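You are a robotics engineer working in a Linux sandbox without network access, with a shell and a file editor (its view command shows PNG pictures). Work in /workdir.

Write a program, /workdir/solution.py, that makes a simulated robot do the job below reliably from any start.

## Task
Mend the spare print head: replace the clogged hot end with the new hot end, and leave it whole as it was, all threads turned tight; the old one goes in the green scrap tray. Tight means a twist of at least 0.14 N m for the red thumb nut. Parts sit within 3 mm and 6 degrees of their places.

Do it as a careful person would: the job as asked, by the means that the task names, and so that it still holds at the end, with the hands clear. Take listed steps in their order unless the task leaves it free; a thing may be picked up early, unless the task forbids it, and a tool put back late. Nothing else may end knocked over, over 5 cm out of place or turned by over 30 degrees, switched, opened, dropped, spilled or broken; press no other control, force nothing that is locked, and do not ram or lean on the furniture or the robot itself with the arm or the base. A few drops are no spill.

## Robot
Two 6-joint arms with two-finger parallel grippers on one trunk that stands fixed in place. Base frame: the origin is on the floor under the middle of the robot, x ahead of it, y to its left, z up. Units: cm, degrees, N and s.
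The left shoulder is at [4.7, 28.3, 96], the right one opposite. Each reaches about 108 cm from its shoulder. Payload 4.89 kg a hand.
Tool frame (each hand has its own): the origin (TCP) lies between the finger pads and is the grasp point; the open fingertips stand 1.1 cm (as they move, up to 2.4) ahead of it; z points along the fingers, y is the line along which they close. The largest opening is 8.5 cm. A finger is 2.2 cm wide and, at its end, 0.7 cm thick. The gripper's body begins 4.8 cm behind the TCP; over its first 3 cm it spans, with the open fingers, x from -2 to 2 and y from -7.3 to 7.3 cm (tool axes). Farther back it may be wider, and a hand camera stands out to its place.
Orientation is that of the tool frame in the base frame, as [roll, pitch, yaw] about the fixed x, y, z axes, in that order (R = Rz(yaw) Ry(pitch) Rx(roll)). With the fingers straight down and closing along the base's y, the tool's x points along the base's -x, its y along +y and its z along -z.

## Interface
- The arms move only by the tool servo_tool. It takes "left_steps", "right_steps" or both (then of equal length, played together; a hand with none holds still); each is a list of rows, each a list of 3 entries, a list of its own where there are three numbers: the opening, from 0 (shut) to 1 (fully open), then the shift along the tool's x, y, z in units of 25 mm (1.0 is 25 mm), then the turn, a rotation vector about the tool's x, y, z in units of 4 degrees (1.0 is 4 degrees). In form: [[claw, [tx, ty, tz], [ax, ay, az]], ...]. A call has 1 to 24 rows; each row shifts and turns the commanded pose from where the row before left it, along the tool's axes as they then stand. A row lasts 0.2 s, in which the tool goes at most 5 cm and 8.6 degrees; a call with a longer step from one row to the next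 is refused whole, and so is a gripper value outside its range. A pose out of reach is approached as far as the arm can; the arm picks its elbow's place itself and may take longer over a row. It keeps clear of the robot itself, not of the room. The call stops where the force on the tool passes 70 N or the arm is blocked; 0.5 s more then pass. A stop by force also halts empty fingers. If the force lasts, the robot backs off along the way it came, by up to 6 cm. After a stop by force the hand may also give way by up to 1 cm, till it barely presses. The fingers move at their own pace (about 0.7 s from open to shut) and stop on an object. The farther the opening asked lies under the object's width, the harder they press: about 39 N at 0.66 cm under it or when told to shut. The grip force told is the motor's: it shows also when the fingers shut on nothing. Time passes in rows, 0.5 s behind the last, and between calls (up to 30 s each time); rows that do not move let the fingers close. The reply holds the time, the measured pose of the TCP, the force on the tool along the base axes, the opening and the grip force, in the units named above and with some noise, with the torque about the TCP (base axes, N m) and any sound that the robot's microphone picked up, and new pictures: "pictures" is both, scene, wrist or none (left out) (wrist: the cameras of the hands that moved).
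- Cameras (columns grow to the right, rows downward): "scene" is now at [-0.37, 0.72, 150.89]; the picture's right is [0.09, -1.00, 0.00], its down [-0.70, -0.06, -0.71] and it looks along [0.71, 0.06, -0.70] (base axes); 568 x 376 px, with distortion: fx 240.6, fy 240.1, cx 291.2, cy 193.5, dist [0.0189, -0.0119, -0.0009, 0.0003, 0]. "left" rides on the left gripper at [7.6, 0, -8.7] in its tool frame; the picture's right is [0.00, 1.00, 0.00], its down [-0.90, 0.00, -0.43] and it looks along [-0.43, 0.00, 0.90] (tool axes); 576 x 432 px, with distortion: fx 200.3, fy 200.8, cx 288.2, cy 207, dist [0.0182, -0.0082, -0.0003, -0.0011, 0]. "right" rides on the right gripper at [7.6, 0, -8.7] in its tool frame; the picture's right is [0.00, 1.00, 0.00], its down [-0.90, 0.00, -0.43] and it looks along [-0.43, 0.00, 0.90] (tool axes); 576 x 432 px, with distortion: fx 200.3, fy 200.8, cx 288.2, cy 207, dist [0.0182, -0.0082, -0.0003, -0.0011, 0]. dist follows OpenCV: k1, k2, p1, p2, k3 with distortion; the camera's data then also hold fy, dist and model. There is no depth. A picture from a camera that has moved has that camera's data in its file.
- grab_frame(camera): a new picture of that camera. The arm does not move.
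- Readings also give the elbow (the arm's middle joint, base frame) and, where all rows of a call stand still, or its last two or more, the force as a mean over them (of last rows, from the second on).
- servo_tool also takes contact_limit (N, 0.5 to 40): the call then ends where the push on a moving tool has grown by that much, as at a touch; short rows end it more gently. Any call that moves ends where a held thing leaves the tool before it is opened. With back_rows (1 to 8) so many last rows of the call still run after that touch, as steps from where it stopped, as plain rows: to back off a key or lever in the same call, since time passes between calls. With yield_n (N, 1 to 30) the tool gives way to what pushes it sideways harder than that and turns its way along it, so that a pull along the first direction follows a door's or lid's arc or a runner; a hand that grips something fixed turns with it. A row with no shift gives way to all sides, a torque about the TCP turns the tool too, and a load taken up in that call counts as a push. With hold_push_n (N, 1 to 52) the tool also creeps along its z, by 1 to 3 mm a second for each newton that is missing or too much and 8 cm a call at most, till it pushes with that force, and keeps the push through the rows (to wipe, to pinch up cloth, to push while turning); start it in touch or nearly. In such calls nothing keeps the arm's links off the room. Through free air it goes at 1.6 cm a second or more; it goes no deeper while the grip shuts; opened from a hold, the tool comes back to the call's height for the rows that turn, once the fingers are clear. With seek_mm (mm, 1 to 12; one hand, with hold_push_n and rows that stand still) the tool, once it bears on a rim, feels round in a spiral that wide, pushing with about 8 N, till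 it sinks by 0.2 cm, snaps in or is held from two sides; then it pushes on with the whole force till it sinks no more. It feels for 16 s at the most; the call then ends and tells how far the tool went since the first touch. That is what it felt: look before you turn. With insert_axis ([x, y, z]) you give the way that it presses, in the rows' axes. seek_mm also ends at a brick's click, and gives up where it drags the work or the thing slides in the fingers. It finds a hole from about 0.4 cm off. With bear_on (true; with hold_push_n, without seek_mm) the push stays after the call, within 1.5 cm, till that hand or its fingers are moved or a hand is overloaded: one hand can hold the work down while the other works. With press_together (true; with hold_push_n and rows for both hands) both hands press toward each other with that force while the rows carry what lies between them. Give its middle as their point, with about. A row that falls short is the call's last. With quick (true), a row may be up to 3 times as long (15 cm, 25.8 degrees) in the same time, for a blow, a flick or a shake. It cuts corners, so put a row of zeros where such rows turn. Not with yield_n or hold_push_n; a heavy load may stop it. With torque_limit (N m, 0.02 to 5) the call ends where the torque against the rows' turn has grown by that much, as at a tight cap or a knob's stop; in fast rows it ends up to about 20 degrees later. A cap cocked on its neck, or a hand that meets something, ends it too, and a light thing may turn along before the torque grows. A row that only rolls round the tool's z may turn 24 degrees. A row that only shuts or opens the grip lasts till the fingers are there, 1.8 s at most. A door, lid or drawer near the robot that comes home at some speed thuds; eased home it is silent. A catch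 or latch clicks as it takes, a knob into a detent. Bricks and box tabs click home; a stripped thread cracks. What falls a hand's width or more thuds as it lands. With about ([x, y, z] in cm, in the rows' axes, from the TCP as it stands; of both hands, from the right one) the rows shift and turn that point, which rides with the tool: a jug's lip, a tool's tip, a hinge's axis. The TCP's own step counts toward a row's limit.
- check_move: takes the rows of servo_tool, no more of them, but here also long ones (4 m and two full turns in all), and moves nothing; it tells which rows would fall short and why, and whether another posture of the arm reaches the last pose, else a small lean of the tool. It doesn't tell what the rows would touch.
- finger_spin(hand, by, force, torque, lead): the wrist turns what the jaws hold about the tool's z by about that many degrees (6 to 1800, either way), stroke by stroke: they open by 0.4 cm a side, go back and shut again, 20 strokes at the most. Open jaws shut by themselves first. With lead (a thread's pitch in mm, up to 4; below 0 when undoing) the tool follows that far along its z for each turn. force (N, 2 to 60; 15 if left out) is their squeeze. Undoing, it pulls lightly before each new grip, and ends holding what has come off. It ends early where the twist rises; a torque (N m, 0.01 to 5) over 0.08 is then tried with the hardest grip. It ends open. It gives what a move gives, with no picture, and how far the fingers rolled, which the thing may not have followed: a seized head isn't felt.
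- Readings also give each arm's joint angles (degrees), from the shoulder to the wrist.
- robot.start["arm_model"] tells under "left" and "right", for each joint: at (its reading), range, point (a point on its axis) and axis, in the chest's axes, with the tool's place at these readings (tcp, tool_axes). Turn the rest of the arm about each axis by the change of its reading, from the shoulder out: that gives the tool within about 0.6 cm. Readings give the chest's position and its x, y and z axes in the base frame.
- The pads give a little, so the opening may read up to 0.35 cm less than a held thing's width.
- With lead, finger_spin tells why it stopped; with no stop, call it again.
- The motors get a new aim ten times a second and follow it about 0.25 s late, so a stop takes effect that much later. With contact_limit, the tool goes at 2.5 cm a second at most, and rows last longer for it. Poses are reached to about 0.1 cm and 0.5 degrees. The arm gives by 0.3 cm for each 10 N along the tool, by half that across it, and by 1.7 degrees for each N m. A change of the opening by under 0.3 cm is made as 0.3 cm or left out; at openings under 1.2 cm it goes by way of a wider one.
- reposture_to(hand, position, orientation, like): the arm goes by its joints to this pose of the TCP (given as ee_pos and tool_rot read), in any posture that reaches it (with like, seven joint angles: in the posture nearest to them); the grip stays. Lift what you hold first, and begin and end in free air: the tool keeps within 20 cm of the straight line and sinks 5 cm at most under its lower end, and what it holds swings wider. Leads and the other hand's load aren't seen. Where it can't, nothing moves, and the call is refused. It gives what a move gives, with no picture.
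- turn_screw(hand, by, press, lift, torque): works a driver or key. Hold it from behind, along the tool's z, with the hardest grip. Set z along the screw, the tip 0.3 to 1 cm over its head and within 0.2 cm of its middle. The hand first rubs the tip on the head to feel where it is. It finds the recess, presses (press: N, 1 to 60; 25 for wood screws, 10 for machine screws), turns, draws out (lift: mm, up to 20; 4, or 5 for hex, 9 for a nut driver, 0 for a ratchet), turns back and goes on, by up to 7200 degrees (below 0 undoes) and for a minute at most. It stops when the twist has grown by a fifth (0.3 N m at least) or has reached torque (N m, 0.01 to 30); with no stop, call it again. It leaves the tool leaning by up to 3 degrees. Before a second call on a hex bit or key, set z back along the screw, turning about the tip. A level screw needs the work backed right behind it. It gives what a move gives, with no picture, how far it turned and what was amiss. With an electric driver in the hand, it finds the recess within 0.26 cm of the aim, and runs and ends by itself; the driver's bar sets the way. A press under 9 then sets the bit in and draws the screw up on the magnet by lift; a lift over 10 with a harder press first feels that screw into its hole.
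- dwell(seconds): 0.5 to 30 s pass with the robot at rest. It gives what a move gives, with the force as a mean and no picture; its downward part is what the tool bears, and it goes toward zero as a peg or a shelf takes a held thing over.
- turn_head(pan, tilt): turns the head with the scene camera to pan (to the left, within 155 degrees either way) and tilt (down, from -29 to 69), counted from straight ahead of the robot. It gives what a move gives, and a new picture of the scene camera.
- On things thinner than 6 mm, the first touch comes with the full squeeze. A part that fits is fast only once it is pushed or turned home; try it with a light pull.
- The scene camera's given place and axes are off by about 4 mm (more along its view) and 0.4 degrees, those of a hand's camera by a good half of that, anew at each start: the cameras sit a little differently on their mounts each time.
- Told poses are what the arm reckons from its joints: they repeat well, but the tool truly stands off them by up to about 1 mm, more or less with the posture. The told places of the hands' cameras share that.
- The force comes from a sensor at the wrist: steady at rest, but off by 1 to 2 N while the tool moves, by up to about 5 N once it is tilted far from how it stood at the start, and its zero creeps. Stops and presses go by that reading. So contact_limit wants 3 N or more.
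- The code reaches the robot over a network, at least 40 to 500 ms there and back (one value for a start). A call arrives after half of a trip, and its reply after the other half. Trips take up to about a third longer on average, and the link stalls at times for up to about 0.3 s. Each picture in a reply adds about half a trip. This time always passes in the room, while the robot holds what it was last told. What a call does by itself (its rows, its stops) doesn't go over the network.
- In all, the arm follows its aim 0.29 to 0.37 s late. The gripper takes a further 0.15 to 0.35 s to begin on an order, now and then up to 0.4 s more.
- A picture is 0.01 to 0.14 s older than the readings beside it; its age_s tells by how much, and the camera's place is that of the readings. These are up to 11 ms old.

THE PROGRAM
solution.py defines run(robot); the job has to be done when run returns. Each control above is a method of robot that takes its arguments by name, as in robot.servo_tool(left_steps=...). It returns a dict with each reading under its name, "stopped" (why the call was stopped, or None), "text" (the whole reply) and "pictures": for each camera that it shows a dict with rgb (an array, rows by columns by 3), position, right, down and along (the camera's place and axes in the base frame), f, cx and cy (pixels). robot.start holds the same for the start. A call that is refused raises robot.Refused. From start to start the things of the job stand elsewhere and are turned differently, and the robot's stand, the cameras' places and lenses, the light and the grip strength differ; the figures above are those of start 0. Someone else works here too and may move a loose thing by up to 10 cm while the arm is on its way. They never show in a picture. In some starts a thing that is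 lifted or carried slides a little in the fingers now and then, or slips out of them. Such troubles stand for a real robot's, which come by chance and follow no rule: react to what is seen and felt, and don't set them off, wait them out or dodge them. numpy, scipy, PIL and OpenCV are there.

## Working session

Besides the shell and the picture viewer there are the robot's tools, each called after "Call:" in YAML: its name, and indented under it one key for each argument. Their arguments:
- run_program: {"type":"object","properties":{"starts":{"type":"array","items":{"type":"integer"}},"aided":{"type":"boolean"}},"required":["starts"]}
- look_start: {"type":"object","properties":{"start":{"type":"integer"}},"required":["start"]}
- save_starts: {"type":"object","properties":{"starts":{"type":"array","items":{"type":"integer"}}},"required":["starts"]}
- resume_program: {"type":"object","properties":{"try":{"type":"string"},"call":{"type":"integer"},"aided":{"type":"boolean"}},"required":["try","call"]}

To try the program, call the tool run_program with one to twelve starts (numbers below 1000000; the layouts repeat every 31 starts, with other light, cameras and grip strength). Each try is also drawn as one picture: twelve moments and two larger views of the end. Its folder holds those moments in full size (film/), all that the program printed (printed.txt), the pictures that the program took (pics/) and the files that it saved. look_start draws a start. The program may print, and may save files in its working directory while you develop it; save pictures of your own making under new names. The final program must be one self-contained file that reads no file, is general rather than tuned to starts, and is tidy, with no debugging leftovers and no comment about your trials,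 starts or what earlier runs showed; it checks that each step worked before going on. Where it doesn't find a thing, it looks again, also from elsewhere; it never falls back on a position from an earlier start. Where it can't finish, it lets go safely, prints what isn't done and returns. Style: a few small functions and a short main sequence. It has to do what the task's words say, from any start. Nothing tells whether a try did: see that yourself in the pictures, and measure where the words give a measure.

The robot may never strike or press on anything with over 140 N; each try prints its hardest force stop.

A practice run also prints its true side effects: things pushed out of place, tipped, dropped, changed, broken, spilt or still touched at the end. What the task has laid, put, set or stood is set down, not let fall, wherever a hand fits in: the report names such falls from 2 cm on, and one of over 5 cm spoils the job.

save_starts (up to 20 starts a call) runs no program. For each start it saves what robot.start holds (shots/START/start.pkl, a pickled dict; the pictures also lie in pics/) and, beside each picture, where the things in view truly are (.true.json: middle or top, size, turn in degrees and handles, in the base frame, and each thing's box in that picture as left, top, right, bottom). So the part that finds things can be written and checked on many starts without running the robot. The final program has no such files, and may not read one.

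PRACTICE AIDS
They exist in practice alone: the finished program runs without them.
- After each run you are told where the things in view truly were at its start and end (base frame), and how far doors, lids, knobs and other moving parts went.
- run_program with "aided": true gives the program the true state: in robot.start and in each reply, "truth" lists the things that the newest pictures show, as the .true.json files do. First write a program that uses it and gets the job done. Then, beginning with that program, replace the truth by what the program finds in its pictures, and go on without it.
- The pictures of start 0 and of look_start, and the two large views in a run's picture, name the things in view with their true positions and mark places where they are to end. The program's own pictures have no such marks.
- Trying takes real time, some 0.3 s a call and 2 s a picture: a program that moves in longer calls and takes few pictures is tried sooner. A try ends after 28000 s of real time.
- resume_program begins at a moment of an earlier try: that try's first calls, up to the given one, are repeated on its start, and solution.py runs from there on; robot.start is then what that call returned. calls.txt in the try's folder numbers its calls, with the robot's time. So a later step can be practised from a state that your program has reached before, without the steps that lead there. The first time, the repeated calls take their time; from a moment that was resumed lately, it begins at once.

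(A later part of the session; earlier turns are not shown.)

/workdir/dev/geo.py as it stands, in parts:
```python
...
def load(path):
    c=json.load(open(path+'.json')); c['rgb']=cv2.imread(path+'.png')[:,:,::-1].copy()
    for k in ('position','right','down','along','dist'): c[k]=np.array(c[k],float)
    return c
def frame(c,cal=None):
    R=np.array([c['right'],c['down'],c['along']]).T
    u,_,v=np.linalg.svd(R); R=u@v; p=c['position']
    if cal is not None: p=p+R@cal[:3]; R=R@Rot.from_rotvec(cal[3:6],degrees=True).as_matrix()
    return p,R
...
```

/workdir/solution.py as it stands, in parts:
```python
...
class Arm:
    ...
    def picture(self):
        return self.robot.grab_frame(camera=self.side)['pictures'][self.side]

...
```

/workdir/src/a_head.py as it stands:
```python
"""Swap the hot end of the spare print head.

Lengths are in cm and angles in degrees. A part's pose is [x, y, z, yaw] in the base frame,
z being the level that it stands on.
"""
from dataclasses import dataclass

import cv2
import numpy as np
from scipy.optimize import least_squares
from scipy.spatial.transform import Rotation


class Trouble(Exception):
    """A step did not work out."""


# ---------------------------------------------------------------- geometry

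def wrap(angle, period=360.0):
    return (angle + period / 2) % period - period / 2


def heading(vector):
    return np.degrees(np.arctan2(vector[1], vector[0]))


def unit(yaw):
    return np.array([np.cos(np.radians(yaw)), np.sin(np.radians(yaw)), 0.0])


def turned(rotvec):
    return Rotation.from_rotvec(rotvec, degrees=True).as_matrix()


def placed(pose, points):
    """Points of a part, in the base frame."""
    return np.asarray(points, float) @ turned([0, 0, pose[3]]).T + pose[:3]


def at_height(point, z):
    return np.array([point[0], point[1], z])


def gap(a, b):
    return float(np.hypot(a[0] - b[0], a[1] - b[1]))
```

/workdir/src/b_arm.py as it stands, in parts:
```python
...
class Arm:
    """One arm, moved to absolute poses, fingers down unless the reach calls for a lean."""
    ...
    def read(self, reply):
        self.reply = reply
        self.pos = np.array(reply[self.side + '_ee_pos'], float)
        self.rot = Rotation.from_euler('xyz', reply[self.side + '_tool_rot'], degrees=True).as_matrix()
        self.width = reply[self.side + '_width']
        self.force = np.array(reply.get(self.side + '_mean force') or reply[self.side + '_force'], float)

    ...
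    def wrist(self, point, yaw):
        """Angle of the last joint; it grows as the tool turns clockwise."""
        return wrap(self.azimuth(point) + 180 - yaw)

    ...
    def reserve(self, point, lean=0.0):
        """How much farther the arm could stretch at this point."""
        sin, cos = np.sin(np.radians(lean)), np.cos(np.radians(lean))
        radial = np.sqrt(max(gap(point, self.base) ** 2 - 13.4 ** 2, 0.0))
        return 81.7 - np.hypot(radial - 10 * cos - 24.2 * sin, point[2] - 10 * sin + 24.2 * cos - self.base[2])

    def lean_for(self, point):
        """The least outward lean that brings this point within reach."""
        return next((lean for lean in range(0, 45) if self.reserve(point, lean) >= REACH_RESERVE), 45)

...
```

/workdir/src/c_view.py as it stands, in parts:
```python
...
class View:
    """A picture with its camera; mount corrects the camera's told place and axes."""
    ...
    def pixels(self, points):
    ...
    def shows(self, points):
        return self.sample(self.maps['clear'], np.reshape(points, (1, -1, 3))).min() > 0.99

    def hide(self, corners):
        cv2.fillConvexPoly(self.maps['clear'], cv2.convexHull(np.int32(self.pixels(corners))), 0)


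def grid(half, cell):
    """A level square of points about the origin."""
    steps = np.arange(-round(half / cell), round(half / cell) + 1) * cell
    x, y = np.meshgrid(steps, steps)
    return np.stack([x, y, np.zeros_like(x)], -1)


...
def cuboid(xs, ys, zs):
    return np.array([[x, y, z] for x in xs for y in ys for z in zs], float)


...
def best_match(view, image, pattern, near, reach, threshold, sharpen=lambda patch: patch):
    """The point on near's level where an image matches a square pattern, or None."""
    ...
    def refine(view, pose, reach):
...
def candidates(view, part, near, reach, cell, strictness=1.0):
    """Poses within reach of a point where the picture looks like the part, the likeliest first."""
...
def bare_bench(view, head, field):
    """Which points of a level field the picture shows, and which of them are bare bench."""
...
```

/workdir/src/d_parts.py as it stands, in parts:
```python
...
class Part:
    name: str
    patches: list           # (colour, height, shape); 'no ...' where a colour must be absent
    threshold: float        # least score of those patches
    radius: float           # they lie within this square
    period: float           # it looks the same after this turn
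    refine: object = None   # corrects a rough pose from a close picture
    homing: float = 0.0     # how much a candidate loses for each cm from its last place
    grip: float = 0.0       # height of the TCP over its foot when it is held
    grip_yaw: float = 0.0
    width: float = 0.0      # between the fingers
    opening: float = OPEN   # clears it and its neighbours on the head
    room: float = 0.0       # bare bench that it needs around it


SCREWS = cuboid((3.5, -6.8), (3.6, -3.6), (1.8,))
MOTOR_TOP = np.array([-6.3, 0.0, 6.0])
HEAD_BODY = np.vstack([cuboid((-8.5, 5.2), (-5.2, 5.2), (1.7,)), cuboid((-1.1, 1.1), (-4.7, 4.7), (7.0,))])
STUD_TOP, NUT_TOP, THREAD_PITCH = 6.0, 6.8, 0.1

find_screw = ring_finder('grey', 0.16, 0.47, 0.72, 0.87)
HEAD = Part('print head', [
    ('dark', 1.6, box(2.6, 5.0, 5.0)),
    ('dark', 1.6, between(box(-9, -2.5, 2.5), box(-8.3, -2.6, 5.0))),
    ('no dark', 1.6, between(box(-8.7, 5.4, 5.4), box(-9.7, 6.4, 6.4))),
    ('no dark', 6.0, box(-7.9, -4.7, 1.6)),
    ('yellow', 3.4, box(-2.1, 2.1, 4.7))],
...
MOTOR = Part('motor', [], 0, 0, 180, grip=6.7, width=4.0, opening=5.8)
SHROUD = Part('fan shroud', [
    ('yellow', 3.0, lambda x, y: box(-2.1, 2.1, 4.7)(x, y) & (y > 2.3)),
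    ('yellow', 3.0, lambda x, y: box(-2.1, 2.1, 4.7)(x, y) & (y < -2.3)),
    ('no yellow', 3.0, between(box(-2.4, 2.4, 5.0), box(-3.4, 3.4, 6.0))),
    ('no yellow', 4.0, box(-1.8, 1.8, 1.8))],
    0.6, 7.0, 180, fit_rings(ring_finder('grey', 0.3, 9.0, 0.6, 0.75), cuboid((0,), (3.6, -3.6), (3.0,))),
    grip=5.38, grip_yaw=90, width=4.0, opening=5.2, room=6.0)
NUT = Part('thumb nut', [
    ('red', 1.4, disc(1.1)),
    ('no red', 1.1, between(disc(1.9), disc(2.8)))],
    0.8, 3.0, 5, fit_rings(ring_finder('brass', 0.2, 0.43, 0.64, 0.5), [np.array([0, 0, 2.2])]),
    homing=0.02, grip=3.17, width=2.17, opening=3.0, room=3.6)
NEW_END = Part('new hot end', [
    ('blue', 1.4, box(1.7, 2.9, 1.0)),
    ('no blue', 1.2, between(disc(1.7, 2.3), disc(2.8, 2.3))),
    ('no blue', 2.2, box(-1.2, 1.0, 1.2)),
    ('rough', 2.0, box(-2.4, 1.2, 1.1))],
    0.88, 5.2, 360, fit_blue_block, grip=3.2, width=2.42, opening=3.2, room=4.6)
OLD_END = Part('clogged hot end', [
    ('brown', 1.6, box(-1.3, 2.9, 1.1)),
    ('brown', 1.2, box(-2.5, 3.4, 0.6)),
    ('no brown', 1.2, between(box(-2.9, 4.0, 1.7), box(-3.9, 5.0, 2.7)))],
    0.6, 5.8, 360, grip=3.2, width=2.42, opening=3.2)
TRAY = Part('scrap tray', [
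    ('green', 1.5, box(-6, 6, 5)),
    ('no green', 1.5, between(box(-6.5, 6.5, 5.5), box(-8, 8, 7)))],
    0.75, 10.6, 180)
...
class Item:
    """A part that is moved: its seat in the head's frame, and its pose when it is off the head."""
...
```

View /tmp/m.png

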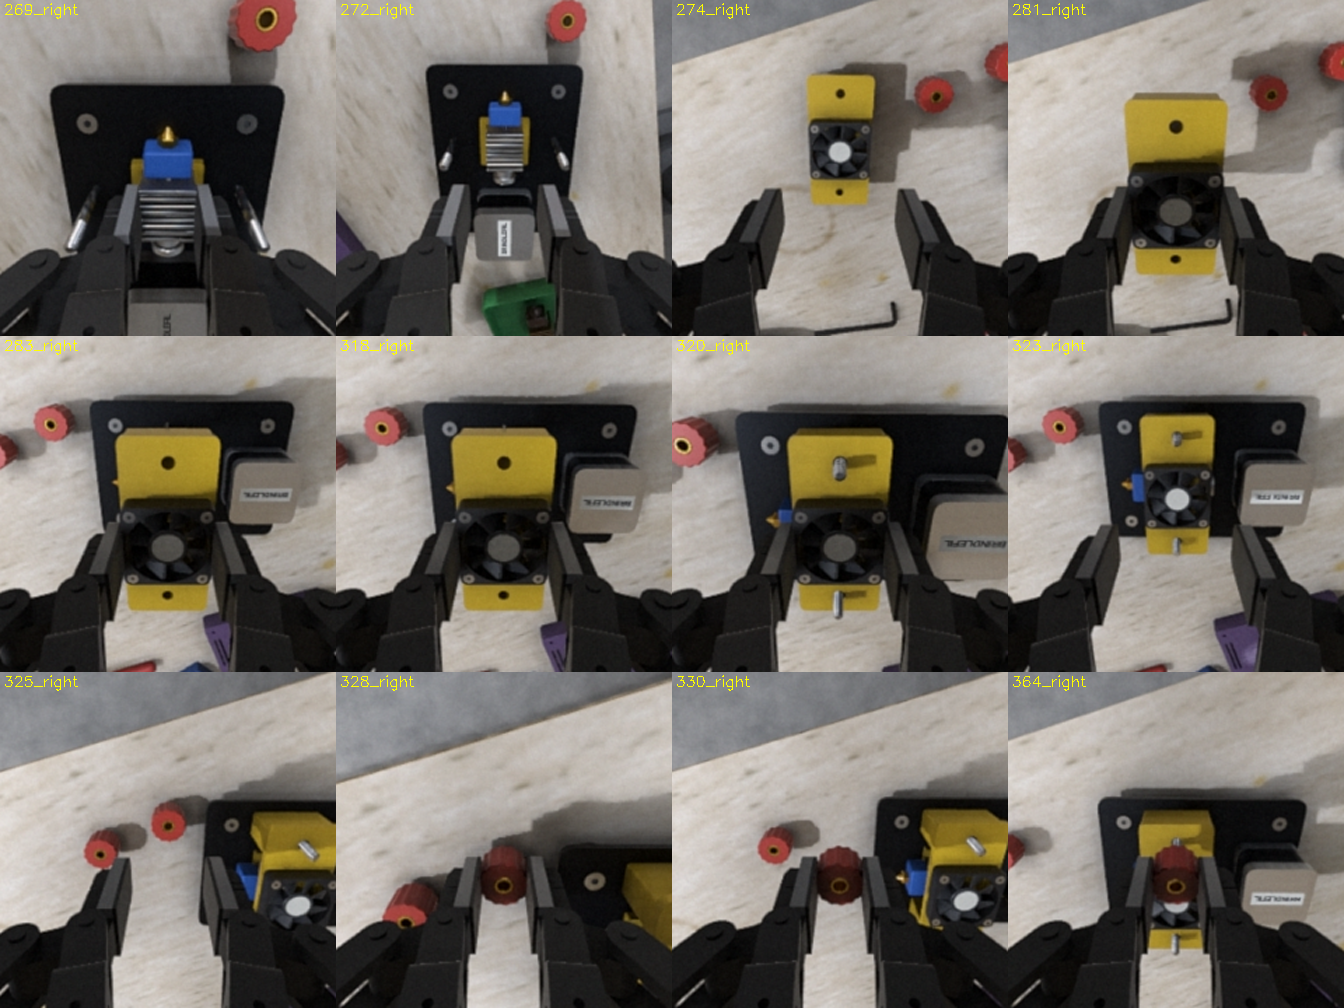

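```bash
cd /workdir; grep -h MOVED runs/018*/printed.txt; cat > dev/table.py <<'EOF'
import json,pickle
exec(open('src/a_head.py').read()+open('src/b_arm.py').read())
class R: pass
def things(s):
    T={}
    for c in ['scene','left','right']:
        for t in json.load(open(f'shots/{s}/pics/000_{c}.true.json'))['things']:
            if 'centre' in t: T.setdefault(t['name'],t)
    return T
def pose(t,d): return np.r_[(np.array(t['centre'])+d*unit(t['yaw']))[:2],80,t['yaw']]
if __name__=='__main__':
  for s in range(31):
    r=R(); r.start=pickle.load(open(f'shots/{s}/start.pkl','rb'))
    arms=[Arm(r,'right'),Arm(r,'left')]
    T=things(s); H=pose(T['spare print head'],1.65); E=pose(T['new hot end'],-0.55); Y=pose(T['green scrap tray'],0)
    res=lambda a:min(a.reserve(placed(H,[0,k*3.6,10])) for k in (-1,1))
    a=max(arms,key=lambda a:min(res(a),3)); b=arms[a is arms[0]]
    M=placed(H,[-6.3,0,6.7])
    loc=(E[:3]-H[:3])@turned([0,0,H[3]]); 
    d=T.get('dryer heat dial')
    print('%2d %s H(%.0f,%.0f,%4.0f) res %.1f/%.1f wrist %4.0f/%4.0f motor %.1f lean %d | E loc(%.0f,%.0f) res %.1f/%.1f wr %4.0f | tray res %.1f d %.0f| dial %s'%(s,a.side[0],H[0],H[1],H[3],res(a),res(b),a.wrist(H,H[3]),b.wrist(H,H[3]),a.reserve(M),a.lean_for(M),loc[0],loc[1],a.reserve(at_height(E,90)),b.reserve(at_height(E,90)),a.wrist(E,E[3]),a.reserve(at_height(Y,90)),gap(Y,H),d and np.round(d['centre'][:2])))
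EOF
python dev/table.py
```

```text
MOVED new hot end [97.2, -9.6, 81.3] [95.9, -9.8, 86.0] -46.0 -46.0
MOVED new hot end [95.9, -9.8, 86.0] [97.2, -9.6, 81.1] -46.0 -46.0
MOVED new hot end [98.6, -17.0, 81.1] [97.3, -17.2, 85.9] 180.0 180.0
MOVED new hot end [97.3, -17.2, 85.9] [98.6, -17.0, 81.1] 180.0 180.0
MOVED new hot end [95.6, -9.7, 81.1] [94.5, -9.9, 86.0] -176.0 -176.0
MOVED new hot end [94.5, -9.9, 86.0] [95.6, -9.7, 81.1] -176.0 -176.0
 0 r H(76,-5, -62) res 8.2/4.6 wrist -100/-143 motor 12.3 lean 0 | E loc(10,9) res 2.3/-6.5 wr   18 | tray res 13.5 d 22| dial [89. 22.]
 1 r H(78,0, -38) res 3.7/6.6 wrist -121/-163 motor 9.9 lean 0 | E loc(21,-5) res 1.2/-12.9 wr  145 | tray res 8.5 d 20| dial None
 2 l H(82,5, -43) res 4.5/-2.4 wrist -154/-114 motor 12.3 lean 0 | E loc(7,-11) res 1.6/8.9 wr  -97 | tray res 29.6 d 25| dial [89. 29.]
 3 r H(83,-8, -17) res 4.4/-1.9 wrist -148/ 172 motor 12.1 lean 0 | E loc(3,13) res -4.1/-1.1 wr  -73 | tray res 7.8 d 19| dial None
 4 l H(83,11,  20) res 5.1/-3.9 wrist  147/-174 motor 12.8 lean 0 | E loc(-12,-6) res 11.5/10.2 wr -155 | tray res 27.6 d 21| dial None
 5 r H(89,-11, -60) res -1.4/-9.0 wrist -108/-145 motor 3.6 lean 0 | E loc(-6,-12) res 14.8/2.8 wr   22 | tray res 12.6 d 25| dial None
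 6 r H(81,-8, -16) res 6.3/-0.7 wrist -149/ 171 motor 14.0 lean 0 | E loc(13,0) res -2.0/-12.1 wr -163 | tray res 13.1 d 23| dial None
 7 r H(83,-9, -49) res 3.6/-2.9 wrist -117/-156 motor 9.4 lean 0 | E loc(16,7) res -5.7/-19.4 wr    7 | tray res 12.6 d 20| dial [96. 15.]
 8 r H(87,-9, -40) res 0.4/-5.2 wrist -127/-164 motor 7.0 lean 0 | E loc(14,-5) res -0.3/-18.4 wr -170 | tray res 13.1 d 27| dial None
 9 l H(84,2, -50) res 2.0/-2.3 wrist -148/-109 motor 9.9 lean 0 | E loc(17,2) res -13.0/-5.0 wr  -26 | tray res 25.0 d 22| dial None
10 r H(83,-4, -49) res 1.1/-0.0 wrist -113/-153 motor 6.6 lean 0 | E loc(13,2) res -1.5/-12.0 wr -166 | tray res 8.3 d 21| dial [96. 22.]
11 r H(86,-6, -48) res -0.3/-3.1 wrist -116/-155 motor 5.5 lean 0 | E loc(12,-1) res 0.2/-13.1 wr  144 | tray res 2.9 d 19| dial None
12 r H(84,-6, -27) res 2.4/-1.1 wrist -137/-177 motor 9.6 lean 0 | E loc(13,3) res -5.8/-13.5 wr -121 | tray res 7.8 d 18| dial None
13 r H(76,-1, -13) res 7.0/7.5 wrist -146/ 171 motor 14.7 lean 0 | E loc(12,-3) res 2.4/-3.7 wr  -58 | tray res 13.5 d 19| dial None
14 r H(77,-10, -98) res 9.3/-0.9 wrist  -68/-109 motor 9.6 lean 0 | E loc(14,13) res 6.4/-16.4 wr  134 | tray res 13.1 d 22| dial NoneTraceback (most recent call last):
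  File "/workdir/dev/table.py", line 15, in <module>
    T=things(s); H=pose(T['spare print head'],1.65); E=pose(T['new hot end'],-0.55); Y=pose(T['green scrap tray'],0)
                                                                                            ~^^^^^^^^^^^^^^^^^^^^
KeyError: 'green scrap tray'
```

```bash
cd /workdir; sed -i "s/Y=pose(T\['green scrap tray'\],0)/Y=pose(T.get('green scrap tray',T['spare print head']),0)/; s/E=pose(T\['new hot end'\],-0.55)/E=pose(T.get('new hot end',T['spare print head']),-0.55)/; s/for s in range(31)/for s in range(15,31)/" dev/table.py; python dev/table.py; tail -30 runs/018_start9/printed.txt | cut -c1-220
```

```text
15 r H(72,1, -18) res 9.5/11.9 wrist -139/ 176 motor 16.8 lean 0 | E loc(-14,-8) res 26.9/22.9 wr   28 | tray res 13.2 d 2| dial [82. 22.]
16 l H(78,2, -38) res 8.0/3.0 wrist -162/-119 motor 15.6 lean 0 | E loc(-3,-13) res 13.1/19.2 wr   15 | tray res 26.6 d 18| dial [89. 22.]
17 r H(77,-0, -45) res 4.8/7.1 wrist -114/-156 motor 10.4 lean 0 | E loc(-3,-9) res 18.1/13.1 wr -123 | tray res 13.5 d 19| dial None
18 r H(85,-10, -44) res 2.4/-4.4 wrist -123/-161 motor 8.7 lean 0 | E loc(-7,12) res -3.3/0.2 wr   94 | tray res 7.8 d 22| dial None
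19 r H(79,-6, -59) res 5.4/1.9 wrist -104/-145 motor 10.0 lean 0 | E loc(17,12) res -5.1/-16.9 wr   14 | tray res 13.5 d 24| dial [89. 22.]
20 r H(84,-5, -50) res 0.8/-1.9 wrist -114/-153 motor 6.4 lean 0 | E loc(14,2) res -2.0/-14.4 wr  108 | tray res 7.8 d 18| dial None
21 r H(83,-20,  -7) res 9.0/-9.5 wrist -166/ 156 motor 17.0 lean 0 | E loc(-6,17) res 7.0/5.1 wr   75 | tray res 18.1 d 32| dial None
22 r H(80,-3, -61) res 3.2/1.9 wrist -101/-141 motor 7.4 lean 0 | E loc(18,-5) res 9.0/-10.4 wr   -5 | tray res 13.1 d 19| dial [92. 18.]
23 l H(85,7, -11) res 2.9/-5.1 wrist  176/-146 motor 10.6 lean 0 | E loc(13,-11) res -11.8/-6.3 wr  159 | tray res 23.2 d 20| dial None
24 r H(78,-1, -23) res 5.0/5.9 wrist -137/-179 motor 12.3 lean 0 | E loc(9,-15) res 12.4/-5.0 wr   37 | tray res 13.5 d 21| dial None
25 r H(83,-12, -57) res 3.9/-4.9 wrist -111/-150 motor 9.2 lean 0 | E loc(-3,-13) res 20.6/3.2 wr -180 | tray res 17.4 d 22| dial [92. 11.]
26 r H(71,-3, -43) res 11.7/11.1 wrist -116/-162 motor 17.3 lean 0 | E loc(-10,13) res 4.4/17.9 wr  -77 | tray res 13.4 d 22| dial None
27 l H(83,14, -27) res 8.0/-7.4 wrist -164/-125 motor 15.4 lean 0 | E loc(16,-1) res -6.9/-11.2 wr   61 | tray res 25.3 d 19| dial [96. 36.]
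28 r H(74,-4, -42) res 8.8/7.5 wrist -119/-162 motor 14.7 lean 0 | E loc(27,5) res -4.0/-19.0 wr  -32 | tray res 13.5 d 20| dial None
29 r H(88,-10, -20) res -0.1/-7.3 wrist -147/ 176 motor 7.6 lean 0 | E loc(11,-15) res 2.0/-21.3 wr   -2 | tray res 12.6 d 24| dial None
30 l H(86,9, -43) res 3.3/-7.5 wrist -150/-112 motor 11.2 lean 0 | E loc(9,-10) res -0.9/2.4 wr    1 | tray res 23.2 d 19| dial [96. 29.]
wide 7.5 [ 82.69  -0.33 106.08] [ 0.02 -0.04 -0.04] [171.0, 0.1, 72.1] [20.2, 54.1, 0.0, 24.9, 88.0, 90.2, -87.8] 88.1 -2.2
wide 11.5 [ 84.61   5.12 105.92] [-0.01  0.08  0.04] [-172.9, 0.4, -108.3] [16.3, 54.3, 0.0, 24.2, 85.5, 90.1, 88.0] -88.1 -1.4
wide 14.7 [ 86.54   1.56 106.02] [-0.01 -0.03 -0.01] [179.8, 13.8, 161.6] [18.2, 55.8, 0.0, 23.6, 93.1, 90.2, -0.2] 0.0 -4.5
head 18.3 [80.75  5.97 91.54] [ 0.01 -0.04 -0.02] [-179.9, 0.1, -49.8] [16.5, 51.6, 0.0, 48.3, 99.8, 90.2, 146.7] -146.4 7.1
head 20.6 [85.68  5.45 91.43] [0.01 0.   0.03] [-180.0, -0.2, -140.3] [15.8, 61.9, 0.0, 28.7, 90.4, 89.9, 55.5] -55.8 2.6
head 23.0 [85.26  0.53 91.41] [ 0.   -0.    0.05] [179.0, 1.7, 129.9] [19.0, 64.7, 0.0, 23.6, 90.3, 90.0, -31.1] 31.0 0.8
head 25.4 [80.3   1.03 91.51] [ 0.02 -0.04 -0.  ] [-179.9, -0.1, 40.0] [19.8, 55.2, 0.0, 41.5, 96.6, 90.2, -120.1] 120.2 5.3
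hot 36.9 [99.09 -9.35 93.2 ] [-0.02 -0.   -0.1 ] [176.4, 23.5, -176.9] [11.5, 68.8, 0.0, 21.3, 113.8, 89.8, 7.6] 8.2 -8.6
hot 38.2 [99.16 -9.4  93.05] [-0.06  0.02 -0.02] [176.4, 23.6, -176.9] [11.4, 68.8, 0.0, 21.6, 114.3, 89.8, 7.6] 8.2 -8.6
lean 13
hover 40.4 [94.18 -9.98 89.16] [ 0.01  0.02 -0.03] [178.4, 11.0, -176.3] [11.7, 67.2, 0.0, 24.9, 103.3, 89.9, 7.8] 7.9 -3.0
False
2.41
grip 45.8 [95.45 -9.74 83.27] [ 0.07  0.07 -0.01] [178.0, 12.8, -176.4] [11.7, 70.8, 0.0, 27.0, 110.8, 89.8, 7.8] 7.9 -3.2
MOVED new hot end [95.6, -9.7, 81.1] [94.5, -9.9, 86.0] -176.0 -176.0
lifted 47.4 [94.44 -9.93 88.15] [-0.01  0.01 -0.01] [178.0, 12.8, -176.4] [11.7, 66.2, 0.0, 29.1, 108.2, 89.8, 7.9] 7.9 -3.0
{'name': 'new hot end', 'centre': [94.5, -9.9, 86.0], 'size': [6.2, 2.4, 2.2], 'yaw': -176.0, 'tilt': 0, 'foot_top_z': [84.9, 87.1]}
True
MOVED new hot end [94.5, -9.9, 86.0] [95.6, -9.7, 81.1] -176.0 -176.0
after 54.4 [94.21 -9.88 89.08] [-0.01 -0.03  0.01] [178.5, 12.8, -176.3] [11.9, 65.5, 0.0, 29.1, 107.6, 90.3, 7.9] 8.0 -3.0
{'name': 'new hot end', 'centre': [95.6, -9.7, 81.1], 'size': [6.2, 2.4, 2.2], 'yaw': -176.0, 'tilt': 0, 'foot_top_z': [80.0, 82.2]}
```

```bash
cd /workdir; cat > src/b_arm.py <<'EOF'


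# ---------------------------------------------------------------- arm

OPEN = 8.5
FINGERTIP = 2.42        # how far the tips stand ahead of the TCP on a narrow grip
WRIST_LIMIT = 168.0
REACH_RESERVE = 1.2


class Arm:
    """One arm, moved to absolute poses, fingers down unless the reach calls for a lean."""

    def __init__(self, robot, side):
        self.robot, self.side = robot, side
        self.sign = 1 if side == 'left' else -1
        self.base = np.array([6.0, 42.0 * self.sign, 96.0])
        self.mount = np.zeros(6)
        self.load = None
        self.read(robot.start)
        self.opening = min(self.width, OPEN)
        self.aim, self.aim_rot, self.lean = self.pos, self.rot, 0.0

    def read(self, reply):
        self.reply = reply
        self.pos = np.array(reply[self.side + '_ee_pos'], float)
        self.rot = Rotation.from_euler('xyz', reply[self.side + '_tool_rot'], degrees=True).as_matrix()
        self.width = reply[self.side + '_width']

    @property
    def yaw(self):
        return heading(self.aim_rot[:, 0] + np.cross([0, 0, 1], self.aim_rot[:, 1]))

    def azimuth(self, point):
        """Direction of the arm's plane with the tool at this point."""
        offset = np.degrees(np.arcsin(13.4 / max(gap(point, self.base), 20.0)))
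        return heading(point[:3] - self.base) + self.sign * offset

    def wrist(self, point, yaw):
        """Angle of the last joint; it grows as the tool turns clockwise."""
        return wrap(self.azimuth(point) + 180 - yaw)

    def yaw_at(self, point, wrist):
        return self.azimuth(point) + 180 - wrist

    def allowed(self, point, yaw):
        return self.yaw_at(point, np.clip(self.wrist(point, yaw), -WRIST_LIMIT, WRIST_LIMIT))

    def handier(self, point, yaw):
        return min((yaw, yaw + 180), key=lambda choice: abs(self.wrist(point, choice)))

    def reserve(self, points, lean=0.0):
        """How much farther the arm could stretch at these points."""
        sin, cos = np.sin(np.radians(lean)), np.cos(np.radians(lean))
        x, y, z = np.moveaxis(points - self.base, -1, 0)
        radial = np.sqrt(np.maximum(x * x + y * y - 13.4 ** 2, 0.0))
        return 81.7 - np.hypot(radial - 10 * cos - 24.2 * sin, z - 10 * sin + 24.2 * cos)

    def over(self, point, height, lean):
        """The TCP from which the fingers aim at a point that lies this much lower."""
        return point[:3] + height * ([0, 0, 1] - unit(self.azimuth(point)) * np.tan(np.radians(lean)))

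    def lean_for(self, point, *heights):
        """The least outward lean with which the fingers can aim at a point from these heights."""
        return next((lean for lean in range(40) if all(
            self.reserve(self.over(point, height, lean), lean) >= REACH_RESERVE for height in heights)), 40)

    def rotation(self, point, yaw, lean):
        return turned(unit(self.azimuth(point) - 90) * lean) @ turned([0, 0, yaw]) @ np.diag([1.0, -1.0, -1.0])

    def row(self, shift=(0, 0, 0), turn=(0, 0, 0)):
        return [self.opening / OPEN, [float(v) / 2.5 for v in shift], [float(v) / 4 for v in turn]]

    def play(self, rows, **options):
        """Run rows and keep track of the commanded pose. True if the robot stopped early."""
        for first in range(0, len(rows), 24):
            batch = rows[first:first + 24]
            self.read(self.robot.servo_tool(**{self.side + '_steps': batch}, **options))
            for _, shift, turn in batch:
                self.aim = self.aim + self.aim_rot @ shift * 2.5
                self.aim_rot = self.aim_rot @ turned(np.multiply(turn, 4))
            if self.reply['stopped'] or 'hold_push_n' in options or np.linalg.norm(self.aim - self.pos) > 0.6:
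                self.aim, self.aim_rot = self.pos, self.rot
            self.check_load()
            if self.reply['stopped']:
                return True
        return False

    def check_load(self):
        item = self.load
        if item and (self.width < item.part.width - 0.5 or 'left the tool' in str(self.reply['stopped'])):
            self.load = None
            item.place = np.r_[self.pos[:2], item.place[2:]]
            raise Trouble('the %s slipped out of the fingers' % item.part.name)

    def rows_to(self, point, yaw, lean, step):
        """Rows that roll the wrist first and then go straight to the point."""
        yaw = self.yaw if yaw is None else yaw
        self.lean = self.lean if lean is None else lean
        roll = self.wrist(point, yaw) - self.wrist(self.aim, self.yaw)
        rolls = int(np.ceil(abs(roll) / 23.5)) if abs(roll) > 8 else 0
        rows = [self.row(turn=(0, 0, roll / rolls)) for _ in range(rolls)]
        rot = self.aim_rot @ turned([0, 0, roll if rolls else 0])
        turn = Rotation.from_matrix(rot.T @ self.rotation(point, yaw, self.lean)).as_rotvec(degrees=True)
        shift = point - self.aim
        count = max(int(np.ceil(np.linalg.norm(shift) / step)), int(np.ceil(np.linalg.norm(turn) / 8)), 1)
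        for _ in range(count):
            rows.append(self.row(rot.T @ shift / count, turn / count))
            rot = rot @ turned(turn / count)
        return rows

    def go(self, point, yaw=None, lean=None, step=3.5):
        """Move through free air."""
        if self.play(self.rows_to(point, yaw, lean, step)):
            raise Trouble('the %s arm was stopped: %s' % (self.side, self.reply['stopped']))
        lag = Rotation.from_matrix(self.aim_rot.T @ self.rot).as_rotvec(degrees=True)
        self.aim = self.pos if np.linalg.norm(self.aim - self.pos) > 0.15 else (self.aim + self.pos) / 2
        self.aim_rot = self.aim_rot @ turned(lag / 2)

    def feel(self, point, step=0.12, limit=3.5):
        """Move gently. True if something was touched on the way."""
        return self.play(self.rows_to(point, None, None, step), contact_limit=limit)

    def fingers(self, opening):
        self.opening = opening
        self.play([self.row()])
        return self.width

    def view(self):
        return View(self.robot.grab_frame(camera=self.side)['pictures'][self.side], self.mount, self.width)
EOF
cat > src/e_job.py <<'EOF'


# ---------------------------------------------------------------- looking

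BENCH_LEVEL = 80.0      # nominal; the true level is felt on the head
TRAVEL = 10.6           # heights over the bench: of the empty hand on its way,
CARRY = 7.3             # of a carried part's foot,
CLOSE, WIDE = 11.5, 26.0    # and of the hand for close and wide pictures


class Work:
    """The arms and what is known about the bench."""

    def __init__(self, robot):
        self.robot = robot
        self.arms = [Arm(robot, 'right'), Arm(robot, 'left')]
        self.arm = self.arms[0]
        self.head = None
        self.tray = None
        self.nuts = [Item(NUT, (0, 3.6, 5.2)), Item(NUT, (0, -3.6, 5.2))]
        self.shroud = Item(SHROUD, (0, 0, 1.6))
        self.old_end, self.new_end = Item(OLD_END, (0, 0, 1.9)), Item(NEW_END, (0, 0, 1.9))

    @property
    def level(self):
        return BENCH_LEVEL if self.head is None else self.head[2]

    def seat(self, item):
        return np.r_[placed(self.head, item.seat), self.head[3]]


def look(arm, point, yaw, height, ahead=3.0):
    """Take a picture of a point from above."""
    yaw = arm.allowed(point, yaw)
    point = point[:3] - unit(yaw) * ahead
    lean = arm.lean_for(point, height)
    arm.opening = arm.opening if arm.load else OPEN
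    arm.go(arm.over(point, height, lean), yaw, lean)
    return arm.view()


def wide_views(arm, point):
    for wrist in (90, 0, -90) if arm.wrist(arm.aim, arm.yaw) > 0 else (-90, 0, 90):
        yield look(arm, point, arm.yaw_at(point, wrist), WIDE)


def sightings(work, view, part, near, reach, cell, strictness=1.0):
    if part is not HEAD:
        view.hide(placed(work.head, HEAD_BODY))
    return candidates(view, part, at_level(near, work.level), reach, cell, strictness)


def inspect(work, part, guess):
    """Follow a guess up with close pictures till the part lies right under the camera."""
    arm = work.arm
    for retry in range(3):
        yaw = guess[3] if part.period == 360 else arm.handier(guess, guess[3] + part.grip_yaw)
        view = look(arm, guess, yaw, CLOSE, 7.0 if part is TRAY else 3.0)
        found = sightings(work, view, part, guess, 12, part.radius / 40)
        if not found:
            return None
        pose = part.refine(view, found[0], 0.9) if part.refine else found[0]
        log('inspect', part.name, pose, best_match.__dict__)  #DBG
        if pose is not None and (retry or (gap(pose, guess) < 3 and abs(pose[3] - guess[3]) < 20)):
            return pose
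        guess = found[0]
    return None


def search(work, part, near):
    """Look the bench over from several sides."""
    arm, tried = work.arm, []
    for offset in ([0, 0, 0], [-12, 14, 0], [0, -20, 0]):
        for view in wide_views(arm, work.head[:3] + offset):
            for guess in sightings(work, view, part, near, 40, part.radius / 18, 0.95):
                if arm.lean_for(guess, CLOSE) < 40 and all(gap(guess, other) > 3 for other in tried):
                    tried.append(guess)
                    pose = inspect(work, part, guess)
                    if pose is not None:
                        return pose
    raise Trouble('the %s was not found' % part.name)


def find(work, part, last):
    """A part's pose: look where it was last, else search for it."""
    pose = None if last is None else inspect(work, part, last)
    return search(work, part, work.head if last is None else last) if pose is None else pose


def find_head(work):
    work.head = find(work, HEAD, work.head)


def follow_head(work, view):
    """Correct the head's pose from the screws that a picture shows. False if they are not there."""
    pose = HEAD.refine(view, work.head, 0.9)
    log('follow', None if pose is None else pose - work.head)  #DBG
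    work.head = work.head if pose is None else pose
    return pose is not None


def free_place(work, part, helper=None):
    """A point on bare bench for this part, near the head and within reach."""
    cell, head = 0.3, work.head
    field = grid(30, cell) + head[:3]
    seen, bare = np.sum([bare_bench(view, head, field) for view in wide_views(work.arm, head)], 0)
    _, labels, stats, _ = cv2.connectedComponentsWithStats(np.uint8(2 * bare <= seen))
    taken = (labels > 0) & (stats[labels, cv2.CC_STAT_AREA] * cell ** 2 > 5)    # smaller spots are stains
    room = cv2.distanceTransform(np.pad(np.uint8(~taken), 1), cv2.DIST_L2, 5)[1:-1, 1:-1] * cell
    room *= work.arm.reserve(field + [0, 0, CARRY + part.grip]) > REACH_RESERVE + 0.8
    room *= (helper or work.arm).reserve(field + [0, 0, CARRY + part.grip], 15) > REACH_RESERVE
    merit = (8 * np.minimum(room, part.room) + 2 * np.minimum(room, part.room + 1.5)
             - np.linalg.norm(field - head[:3], axis=-1))
    index = np.unravel_index(merit.argmax(), merit.shape)
    log('place', part.name, field[index], room[index])  #DBG
    if room[index] < 0.8 * part.room:
        raise Trouble('there is no free place for the ' + part.name)
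    return field[index]


# ---------------------------------------------------------------- handling

def rise(work, height=TRAVEL):
    """Back off along the fingers to this height over the bench."""
    arm = work.arm
    if work.level + height > arm.aim[2] + 0.1:
        arm.go(arm.over(arm.aim, work.level + height - arm.aim[2], arm.lean), step=2.0)


def use_arm(work, arm):
    """Take the other arm out of the way."""
    other = work.arms[arm is work.arms[0]]
    rest = np.array([42.0, 36.0 * other.sign, 114.0])
    if gap(other.aim, rest) > 1:
        other.go(other.over(other.aim, max(work.level + 20 - other.aim[2], 0), other.lean + 15))
        other.go(rest, other.yaw_at(rest, 0), 0)
    work.arm = arm


def shut_on(arm, part):
    if abs(arm.fingers(0) - part.width) > 0.25:
        raise Trouble('the fingers did not shut on the ' + part.name)


def come_down(work, part, foot, yaw, slack=0.0):
    """Lower the open fingers round a part."""
    arm = work.arm
    tips = foot[:3] + [0, 0, part.grip - FINGERTIP]
    top = max(work.level + TRAVEL - tips[2], FINGERTIP + 1)
    lean = arm.lean_for(tips, FINGERTIP, top)
    arm.opening = part.opening + slack
    arm.go(arm.over(tips, top, lean), yaw, lean)
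    if abs(arm.width - arm.opening) > 0.3:
        arm.fingers(arm.opening)
    if arm.feel(arm.over(tips, FINGERTIP, lean), step=0.35):
        raise Trouble('the fingers met something on the way to the ' + part.name)


def grasp(work, item, pose, yaw, slack=0.0):
    come_down(work, item.part, pose, yaw, slack)
    shut_on(work.arm, item.part)
    work.arm.load, item.place = item, pose


def carry(work, foot, yaw):
    """Lift the load clear of the studs and bring it over a point."""
    arm, item = work.arm, work.arm.load
    rise(work, CARRY + item.part.grip)
    turn = wrap(yaw - arm.yaw)
    tips = at_height(foot, work.level + CARRY + item.part.grip - FINGERTIP)
    arm.go(arm.over(tips, FINGERTIP, arm.lean), yaw, step=2.5)
    item.place = np.r_[foot[:2], work.level, item.place[3] + turn]


def release(work, opening):
    work.arm.load = None
    work.arm.fingers(opening)
    rise(work)


def set_down(work, foot):
    """Carry the load to a point, lower it till it stands there, and let go."""
    arm, part = work.arm, work.arm.load.part
    carry(work, foot, arm.allowed(foot, arm.yaw))
    end = at_height(arm.aim, foot[2] + part.grip)
    touched = arm.feel(end + [0, 0, 0.8], step=0.45) or arm.feel(end - [0, 0, 0.8])
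    log('set_down', touched, arm.pos[2] - end[2])  #DBG
    if not touched or arm.pos[2] > end[2] + 1.0:
        raise Trouble('the %s found nothing flat to stand on' % part.name)
    release(work, part.opening + 0.5)


def touch_level(work, point):
    """Feel with shut fingers for the height of a top close to this point."""
    arm = work.arm
    arm.opening = 0.0
    arm.go(at_height(point, work.level + TRAVEL), arm.handier(point, work.head[3]), 0)
    arm.fingers(0)
    touched = arm.feel(point + [0, 0, FINGERTIP - 0.8], step=0.1)
    level = arm.pos[2] - FINGERTIP
    rise(work)
    log('touch', touched, level, level - point[2])  #DBG
    if not touched:
        raise Trouble('the fingers felt nothing where the head should be')
    return level
EOF
cat > src/f_steps.py <<'EOF'


# ---------------------------------------------------------------- getting ready

def spot_head(work):
    """A rough pose of the head from the scene camera."""
    picture = work.robot.start['pictures']['scene']
    for pan, tilt in ((0, 45), (-30, 45), (30, 45), (0, 25), (0, 45)):
        found = candidates(View(picture), HEAD, np.array([70, 0, BENCH_LEVEL, 0]), 55, 0.5)
        if found:
            return found[0]
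        picture = work.robot.turn_head(pan=pan, tilt=tilt)['pictures']['scene']
    raise Trouble('the print head was not found')


def stud_reserve(arm, head):
    return arm.reserve(placed(head, cuboid((0,), (3.6, -3.6), (TRAVEL,)))).min()


def bring_near(work):
    """Find the head, and slide it by its motor if the upright hand cannot work on it there."""
    arm = work.arm
    for _ in range(3):
        find_head(work)
        head = work.head
        lack, wrist = REACH_RESERVE + 0.5 - stud_reserve(arm, head), arm.wrist(head, head[3])
        if lack < 0 and abs(wrist) < WRIST_LIMIT:
            return
        goal = head.copy()
        goal[3] += wrist - np.clip(wrist, 5 - WRIST_LIMIT, WRIST_LIMIT - 5)
        goal[:3] -= unit(heading(head[:3] - arm.base)) * (lack + 0.5 if lack > 0 else 0)
        log('drag', goal - head)  #DBG
        come_down(work, MOTOR, placed(head, MOTOR_FOOT), arm.handier(head, head[3]))
        shut_on(arm, MOTOR)
        arm.go(arm.aim + placed(goal, MOTOR_FOOT) - placed(head, MOTOR_FOOT), arm.yaw + goal[3] - head[3], step=0.3)
        release(work, MOTOR.opening)
        work.head = goal
    raise Trouble('the print head is out of reach')


def calibrate(work):
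    """Find how the hand's camera really sits, from the head's screws seen from four sides."""
    arm, head, seen = work.arm, work.head, []
    for yaw in sorted(head[3] + np.arange(0, 360, 90), key=lambda yaw: arm.wrist(head, yaw)):
        view = look(arm, placed(head, [-1, 0, 0]), yaw, CLOSE, 3.5)
        points = [(screw, find_screw(view, placed(head, screw), 1.1)) for screw in SCREWS]
        seen += [(view, screw, view.pixels(point)) for screw, point in points if point is not None]

    def misfit(values):
        pose, errors = head + np.insert(values[6:], 2, 0), [0.6 * values[:6]]
        for view, screw, pixel in seen:
            view.mount = values[:6]
            errors.append(view.pixels(placed(pose, screw)) - pixel)
        return np.concatenate(errors)

    fit = least_squares(misfit, np.zeros(9), loss='soft_l1', f_scale=0.3)
    log('calibrate', len(seen), fit.x, np.percentile(np.abs(fit.fun), [50, 80, 100]))  #DBG
    if len(seen) < 7 or np.percentile(np.abs(fit.fun), 80) > 0.6:
        raise Trouble('the pictures of the head do not agree')
    arm.mount, work.head = fit.x[:6], head + np.insert(fit.x[6:], 2, 0)


def set_up(work):
    work.head = spot_head(work)
    for _ in range(2):
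        use_arm(work, max(work.arms, key=lambda arm: min(stud_reserve(arm, work.head), 3.0)))
        find_head(work)
    bring_near(work)
    level = touch_level(work, placed(work.head, MOTOR_FOOT + [0, 0, MOTOR_TOP])) - MOTOR_TOP
    work.head = at_level(work.head, level)
    calibrate(work)


def fetch(work, item):
    """See that the new hot end lies where the upright hand can take it, camera over its nozzle."""
    arm = work.arm
    for _ in range(4):
        pose = item.place = find(work, item.part, item.place)
        lean = arm.lean_for(pose, TRAVEL)
        if lean == 0 and abs(arm.wrist(pose, pose[3])) < WRIST_LIMIT:
            return
        helper = arm if lean < 16 else min(work.arms, key=lambda other: other.lean_for(pose, FINGERTIP))
        place = free_place(work, item.part, helper) if lean else pose[:3]
        try:
            use_arm(work, helper)
            pose = find(work, item.part, pose) if lean else pose
            grasp(work, item, pose, helper.handier(pose, pose[3]), slack=1.0)
            if not lean:
                carry(work, place, arm.yaw + 40)
            set_down(work, place)
        finally:
            let_go(work)
            use_arm(work, arm)
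    raise Trouble('the %s could not be brought within reach' % item.part.name)


# ---------------------------------------------------------------- threads

STROKE = 324.0          # a whole number of the nut's ten flats
PRESS = 15.0            # N; keeps the loose head from turning along


def regrip(work, nut, wrist):
    """Swing the open fingers round to this wrist angle and take the nut anew."""
    arm = work.arm
    arm.fingers(NUT.opening)
    tcp = work.seat(nut)[:3] + [0, 0, NUT.grip]
    arm.go(tcp + [0, 0, 0.6], arm.yaw_at(tcp, wrist))
    follow_head(work, arm.view())
    if arm.feel(work.seat(nut)[:3] + [0, 0, NUT.grip], step=0.2):
        raise Trouble('the fingers met something beside the thumb nut')
    shut_on(arm, NUT)


def twist(arm, angle, rate, **options):
    """Turn clockwise, rate degrees a row, following the thread. True if the torque limit was met."""
    count = int(np.ceil(abs(angle) / rate))
    rows = [arm.row((0, 0, THREAD_PITCH * angle / count / 360), (0, 0, angle / count))] * count
    return arm.play(rows, **options)


def unscrew(work, nut):
    """Undo a nut till it lifts off its stud."""
    arm, seat = work.arm, work.seat(nut)
    come_down(work, NUT, seat, arm.yaw_at(seat, STROKE / 2))
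    shut_on(arm, NUT)
    twist(arm, -72, 6, hold_push_n=PRESS)
    for stroke in range(12):
        regrip(work, nut, STROKE / 2)
        if twist(arm, -STROKE, 23.5, torque_limit=0.1):
            regrip(work, nut, STROKE / 2)
            twist(arm, -108, 8, hold_push_n=PRESS)
        elif stroke >= 6 and not arm.feel(arm.aim + [0, 0, 1.0], step=0.1, limit=3.0):
            arm.load, nut.place = nut, work.seat(nut)
            return
    raise Trouble('a thumb nut does not come off')


def tighten(work, nut):
    """Run a nut down, then turn it tight slowly while pressing the head onto the bench."""
    arm = work.arm
    for _ in range(6):
        regrip(work, nut, -STROKE / 2)
        if twist(arm, STROKE, 23.5, torque_limit=0.08):
            break
    for rate, limit in ((9, 0.1), (3.5, 0.26)):
        for _ in range(8):
            regrip(work, nut, -STROKE / 2)
            if twist(arm, 16 * rate, rate, torque_limit=limit, hold_push_n=PRESS):
                break
        else:
            raise Trouble('a thumb nut does not get tight')
    release(work, NUT.opening)
    top = placed(work.head, (*nut.seat[:2], NUT_TOP))
    if abs(touch_level(work, top) - top[2]) > 0.15:
        raise Trouble('a thumb nut is not down on the shroud')


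# ---------------------------------------------------------------- taking apart and putting together

def take_off(work, item):
    """Take a nut or the shroud off the head and set it down beside it."""
    arm, part = work.arm, item.part
    if item.place is not None:
        item.place = find(work, part, item.place)
        return
    find_head(work)
    place = free_place(work, part)
    bring_near(work)
    if part is NUT:
        unscrew(work, item)
    else:
        grasp(work, item, work.seat(item), arm.handier(work.head, work.head[3] + part.grip_yaw))
    set_down(work, place)


def scrap(work, item):
    """Take the old hot end out of its cradle and lay it in the tray."""
    arm = work.arm
    work.tray = find(work, TRAY, work.tray)
    if item.place is None:
        bring_near(work)
        grasp(work, item, work.seat(item), arm.handier(work.head, work.head[3]))
    else:
        pose = find(work, OLD_END, item.place)
        grasp(work, item, pose, arm.handier(pose, pose[3]), slack=1.0)
    rise(work, CARRY + item.part.grip)
    work.tray = find(work, TRAY, work.tray)
    set_down(work, work.tray[:3] + [0, 0, 0.4])
    item.place = find(work, OLD_END, item.place)
    if gap(item.place, work.tray) > 4:
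        raise Trouble('the clogged hot end is not in the tray')


def grip_error(arm, view):
    """How far off the middle of the fingers the load sits, in the tool's frame."""
    part = arm.load.part
    ideal = np.r_[arm.pos - [0, 0, part.grip], arm.yaw - part.grip_yaw]
    pose = part.refine(view, ideal, 0.6)
    log('grip_error', part.name, None if pose is None else ((pose - ideal)[:3] @ arm.rot, (pose - ideal)[3]), best_match.score)  #DBG
    if pose is None:
        raise Trouble('the %s is not seen between the fingers' % part.name)
    return (pose - ideal)[:3] @ arm.rot


def seat_load(work, error):
    """Lower the load into its seat, feeling round for the way in if it lands on a rim."""
    arm, item = work.arm, work.arm.load
    home = work.seat(item)[:3] + [0, 0, item.part.grip] - arm.rot @ error
    if not arm.feel(home + [0, 0, item.part.entry + 0.3], step=0.3):
        arm.feel(home - [0, 0, 0.5], step=0.1 if item.part.entry < 1 else 0.2, limit=4.0)
    log('seat', item.part.name, arm.pos - home)  #DBG
    if arm.pos[2] > home[2] + 0.12:
        arm.play([arm.row()] * 24, hold_push_n=8, seek_mm=3)
        log('seek', item.part.name, arm.pos - home)  #DBG
    if abs(arm.pos[2] - home[2]) > 0.2:
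        raise Trouble('the %s does not go into its seat' % item.part.name)
    arm.load = item.place = None


def put_on(work, item):
    """Take a part from the bench and seat it on the head."""
    arm, part = work.arm, item.part
    if item.place is None:
        return
    bring_near(work)
    fetch(work, item) if part is NEW_END else None
    pose = item.place if part is NEW_END else find(work, part, item.place)
    grasp(work, item, pose, pose[3] if part is NEW_END else arm.handier(pose, pose[3] + part.grip_yaw), slack=0.6)
    first = grip_error(arm, arm.view())
    carry(work, work.seat(item), arm.yaw + wrap(work.head[3] - pose[3], part.period))
    view = arm.view()
    if not follow_head(work, view):
        raise Trouble('the print head is not where it was')
    error = grip_error(arm, view)
    log('slide', error - first)  #DBG
    seat_load(work, error)
    if part is not NUT:
        release(work, part.opening)


def screw_on(work, nut):
    if nut.place is None:
        bring_near(work)
        come_down(work, NUT, work.seat(nut), work.arm.yaw_at(work.head, -STROKE / 2))
    put_on(work, nut)
    tighten(work, nut)


def let_go(work):
    """Set down whatever is held and lift the hand clear."""
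    arm = work.arm
    if arm.load:
        rise(work, CARRY + arm.load.part.grip)
        set_down(work, free_place(work, arm.load.part))
    elif arm.opening == 0 and arm.width > 0.5:
        arm.fingers(arm.width + 0.8)
    rise(work)


def attempt(work, step, *args, tries=4):
    for left in reversed(range(tries)):
        try:
            log('STEP', step.__name__, args and args[0].part.name)  #DBG
            return step(work, *args)
        except Trouble as trouble:
            print('%s: %s' % (step.__name__.replace('_', ' '), trouble))
            log('TROUBLE', trouble)  #DBG
            let_go(work)
            if not left:
                raise


def run(robot):
    work = Work(robot)
    first, second = work.nuts
    steps = [(set_up,), (fetch, work.new_end),
             (take_off, first), (take_off, second), (take_off, work.shroud), (scrap, work.old_end),
             (put_on, work.new_end), (put_on, work.shroud), (screw_on, first), (screw_on, second)]
    try:
        while steps:
            attempt(work, *steps[0])
            steps.pop(0)
    except Trouble:
        print('Not done:', [step[0].__name__ for step in steps])
    use_arm(work, work.arms[work.arm is work.arms[0]])
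EOF
python - <<'EOF'
import re
p='src/a_head.py'; s=open(p).read()
s=s.replace('''def gap(a, b):''','''def at_level(pose, z):
    return np.array([pose[0], pose[1], z, pose[3]])


def gap(a, b):''')
open(p,'w').write(s)
p='src/d_parts.py'; s=open(p).read()
s=s.replace("MOTOR_TOP = np.array([-6.3, 0.0, 6.0])","MOTOR_FOOT = np.array([-6.3, 0.0, 0.0])")
s=s.replace("STUD_TOP, NUT_TOP, THREAD_PITCH = 6.0, 6.8, 0.1","MOTOR_TOP, NUT_TOP, THREAD_PITCH = 6.0, 6.8, 0.1")
s=s.replace("    room: float = 0.0       # bare bench that it needs around it\n","    room: float = 0.0       # bare bench that it needs around it\n    entry: float = 0.0      # how far over its seat it meets the studs or the cradle's rim\n")
s=s.replace("opening=5.2, room=6.0)","opening=5.2, room=6.0, entry=4.4)")
s=s.replace("homing=0.02, grip=3.17, width=2.17, opening=3.0, room=3.6)","homing=0.02, grip=3.3, width=2.17, opening=3.0, room=3.6, entry=0.8)")
s=s.replace("opening=3.2, room=4.6)","opening=3.2, room=4.6, entry=0.25)")
s=s.replace("0.6, 5.8, 360, grip=3.2, width=2.42, opening=3.2)","0.6, 5.8, 360, grip=3.2, width=2.42, opening=3.2, room=4.6)")
open(p,'w').write(s)
EOF
cat > dev/wrap.py <<'EOF'


# ================= development wrapper =================
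import pickle, time, traceback
np.set_printoptions(precision=2, suppress=True, linewidth=220)
_LOG = []
def log(*a):
    _LOG.append(' '.join(str(np.round(x, 3)) if isinstance(x, (float, np.floating)) else str(x) for x in a))
class Proxy:
    def __init__(s, robot):
        s.r = robot; s.start = robot.start; s.n = 0; s.T = {}; s.Refused = robot.Refused; s.t = 0; s.pics = []
        s.truth(robot.start)
    def truth(s, r):
        seen = []
        for t in r.get('truth') or []:
            if 'centre' not in t: continue
            v = (tuple(t['centre']), t['yaw'], t.get('tilt'))
            if t['name'] == 'red thumb nut': seen.append(v); continue
            if t['name'] in s.T and s.T[t['name']] != v: log('   TRUTH', t['name'], s.T[t['name']], '->', v)
            elif t['name'] not in s.T and t['name'] in ('spare print head', 'new hot end', 'green scrap tray'): log('   TRUTH', t['name'], v)
            s.T[t['name']] = v
        if seen and any(v not in s.T.get('nuts', []) for v in seen): log('   TRUTH nuts', seen); s.T['nuts'] = seen
    def __getattr__(s, name):
        def call(**kw):
            r = getattr(s.r, name)(**kw); s.n += 1
            if name == 'grab_frame':
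                log('#%d pic %s' % (s.n, kw['camera']))
            else:
                side = 'left' if 'left_steps' in kw else 'right'
                rows = kw.get(side + '_steps', [])
                o = {k: v for k, v in kw.items() if 'steps' not in k}
                text = r['text']; extra = [l for l in text.split('\n') if any(w in l.lower() for w in ('sound', 'hear', 'short', 'reach', 'felt', 'seek', 'sank'))]
                s.t = r['time']
                log('#%d t%.1f %s n%d' % (s.n, r['time'], side[0], len(rows)), o or '', r[side + '_ee_pos'], r[side + '_tool_rot'], 'j6', r[side + '_joint angles'][-1], 'w', r[side + '_width'], 'F', r[side + '_force'], 'Mz', r[side + '_moment'][2], r['stopped'] or '', extra or '')
            s.truth(r)
            return r
        return call
_run = run
def run(robot):
    p = Proxy(robot); t0 = time.process_time()
    try:
        _run(p)
    except Exception:
        print(traceback.format_exc()[-1500:]); log(traceback.format_exc())
    finally:
        open('log.txt', 'w').write('\n'.join(_LOG) + '\n')
        print('calls', p.n, 'time', p.t, 'cpu', round(time.process_time() - t0))
EOF
cat > build.sh <<'EOF'
#!/bin/bash
cd /workdir
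if [ "$1" = final ]; then cat src/[a-f]_*.py | grep -v '#DBG$' > solution.py; else cat src/[a-f]_*.py dev/wrap.py > solution.py; fi
python -m py_compile solution.py && wc -l solution.py
EOF
chmod +x build.sh; ./build.sh; python -m pyflakes solution.py 2>&1 | head
```

```text
990 solution.py
python3.13: No module named pyflakes
```

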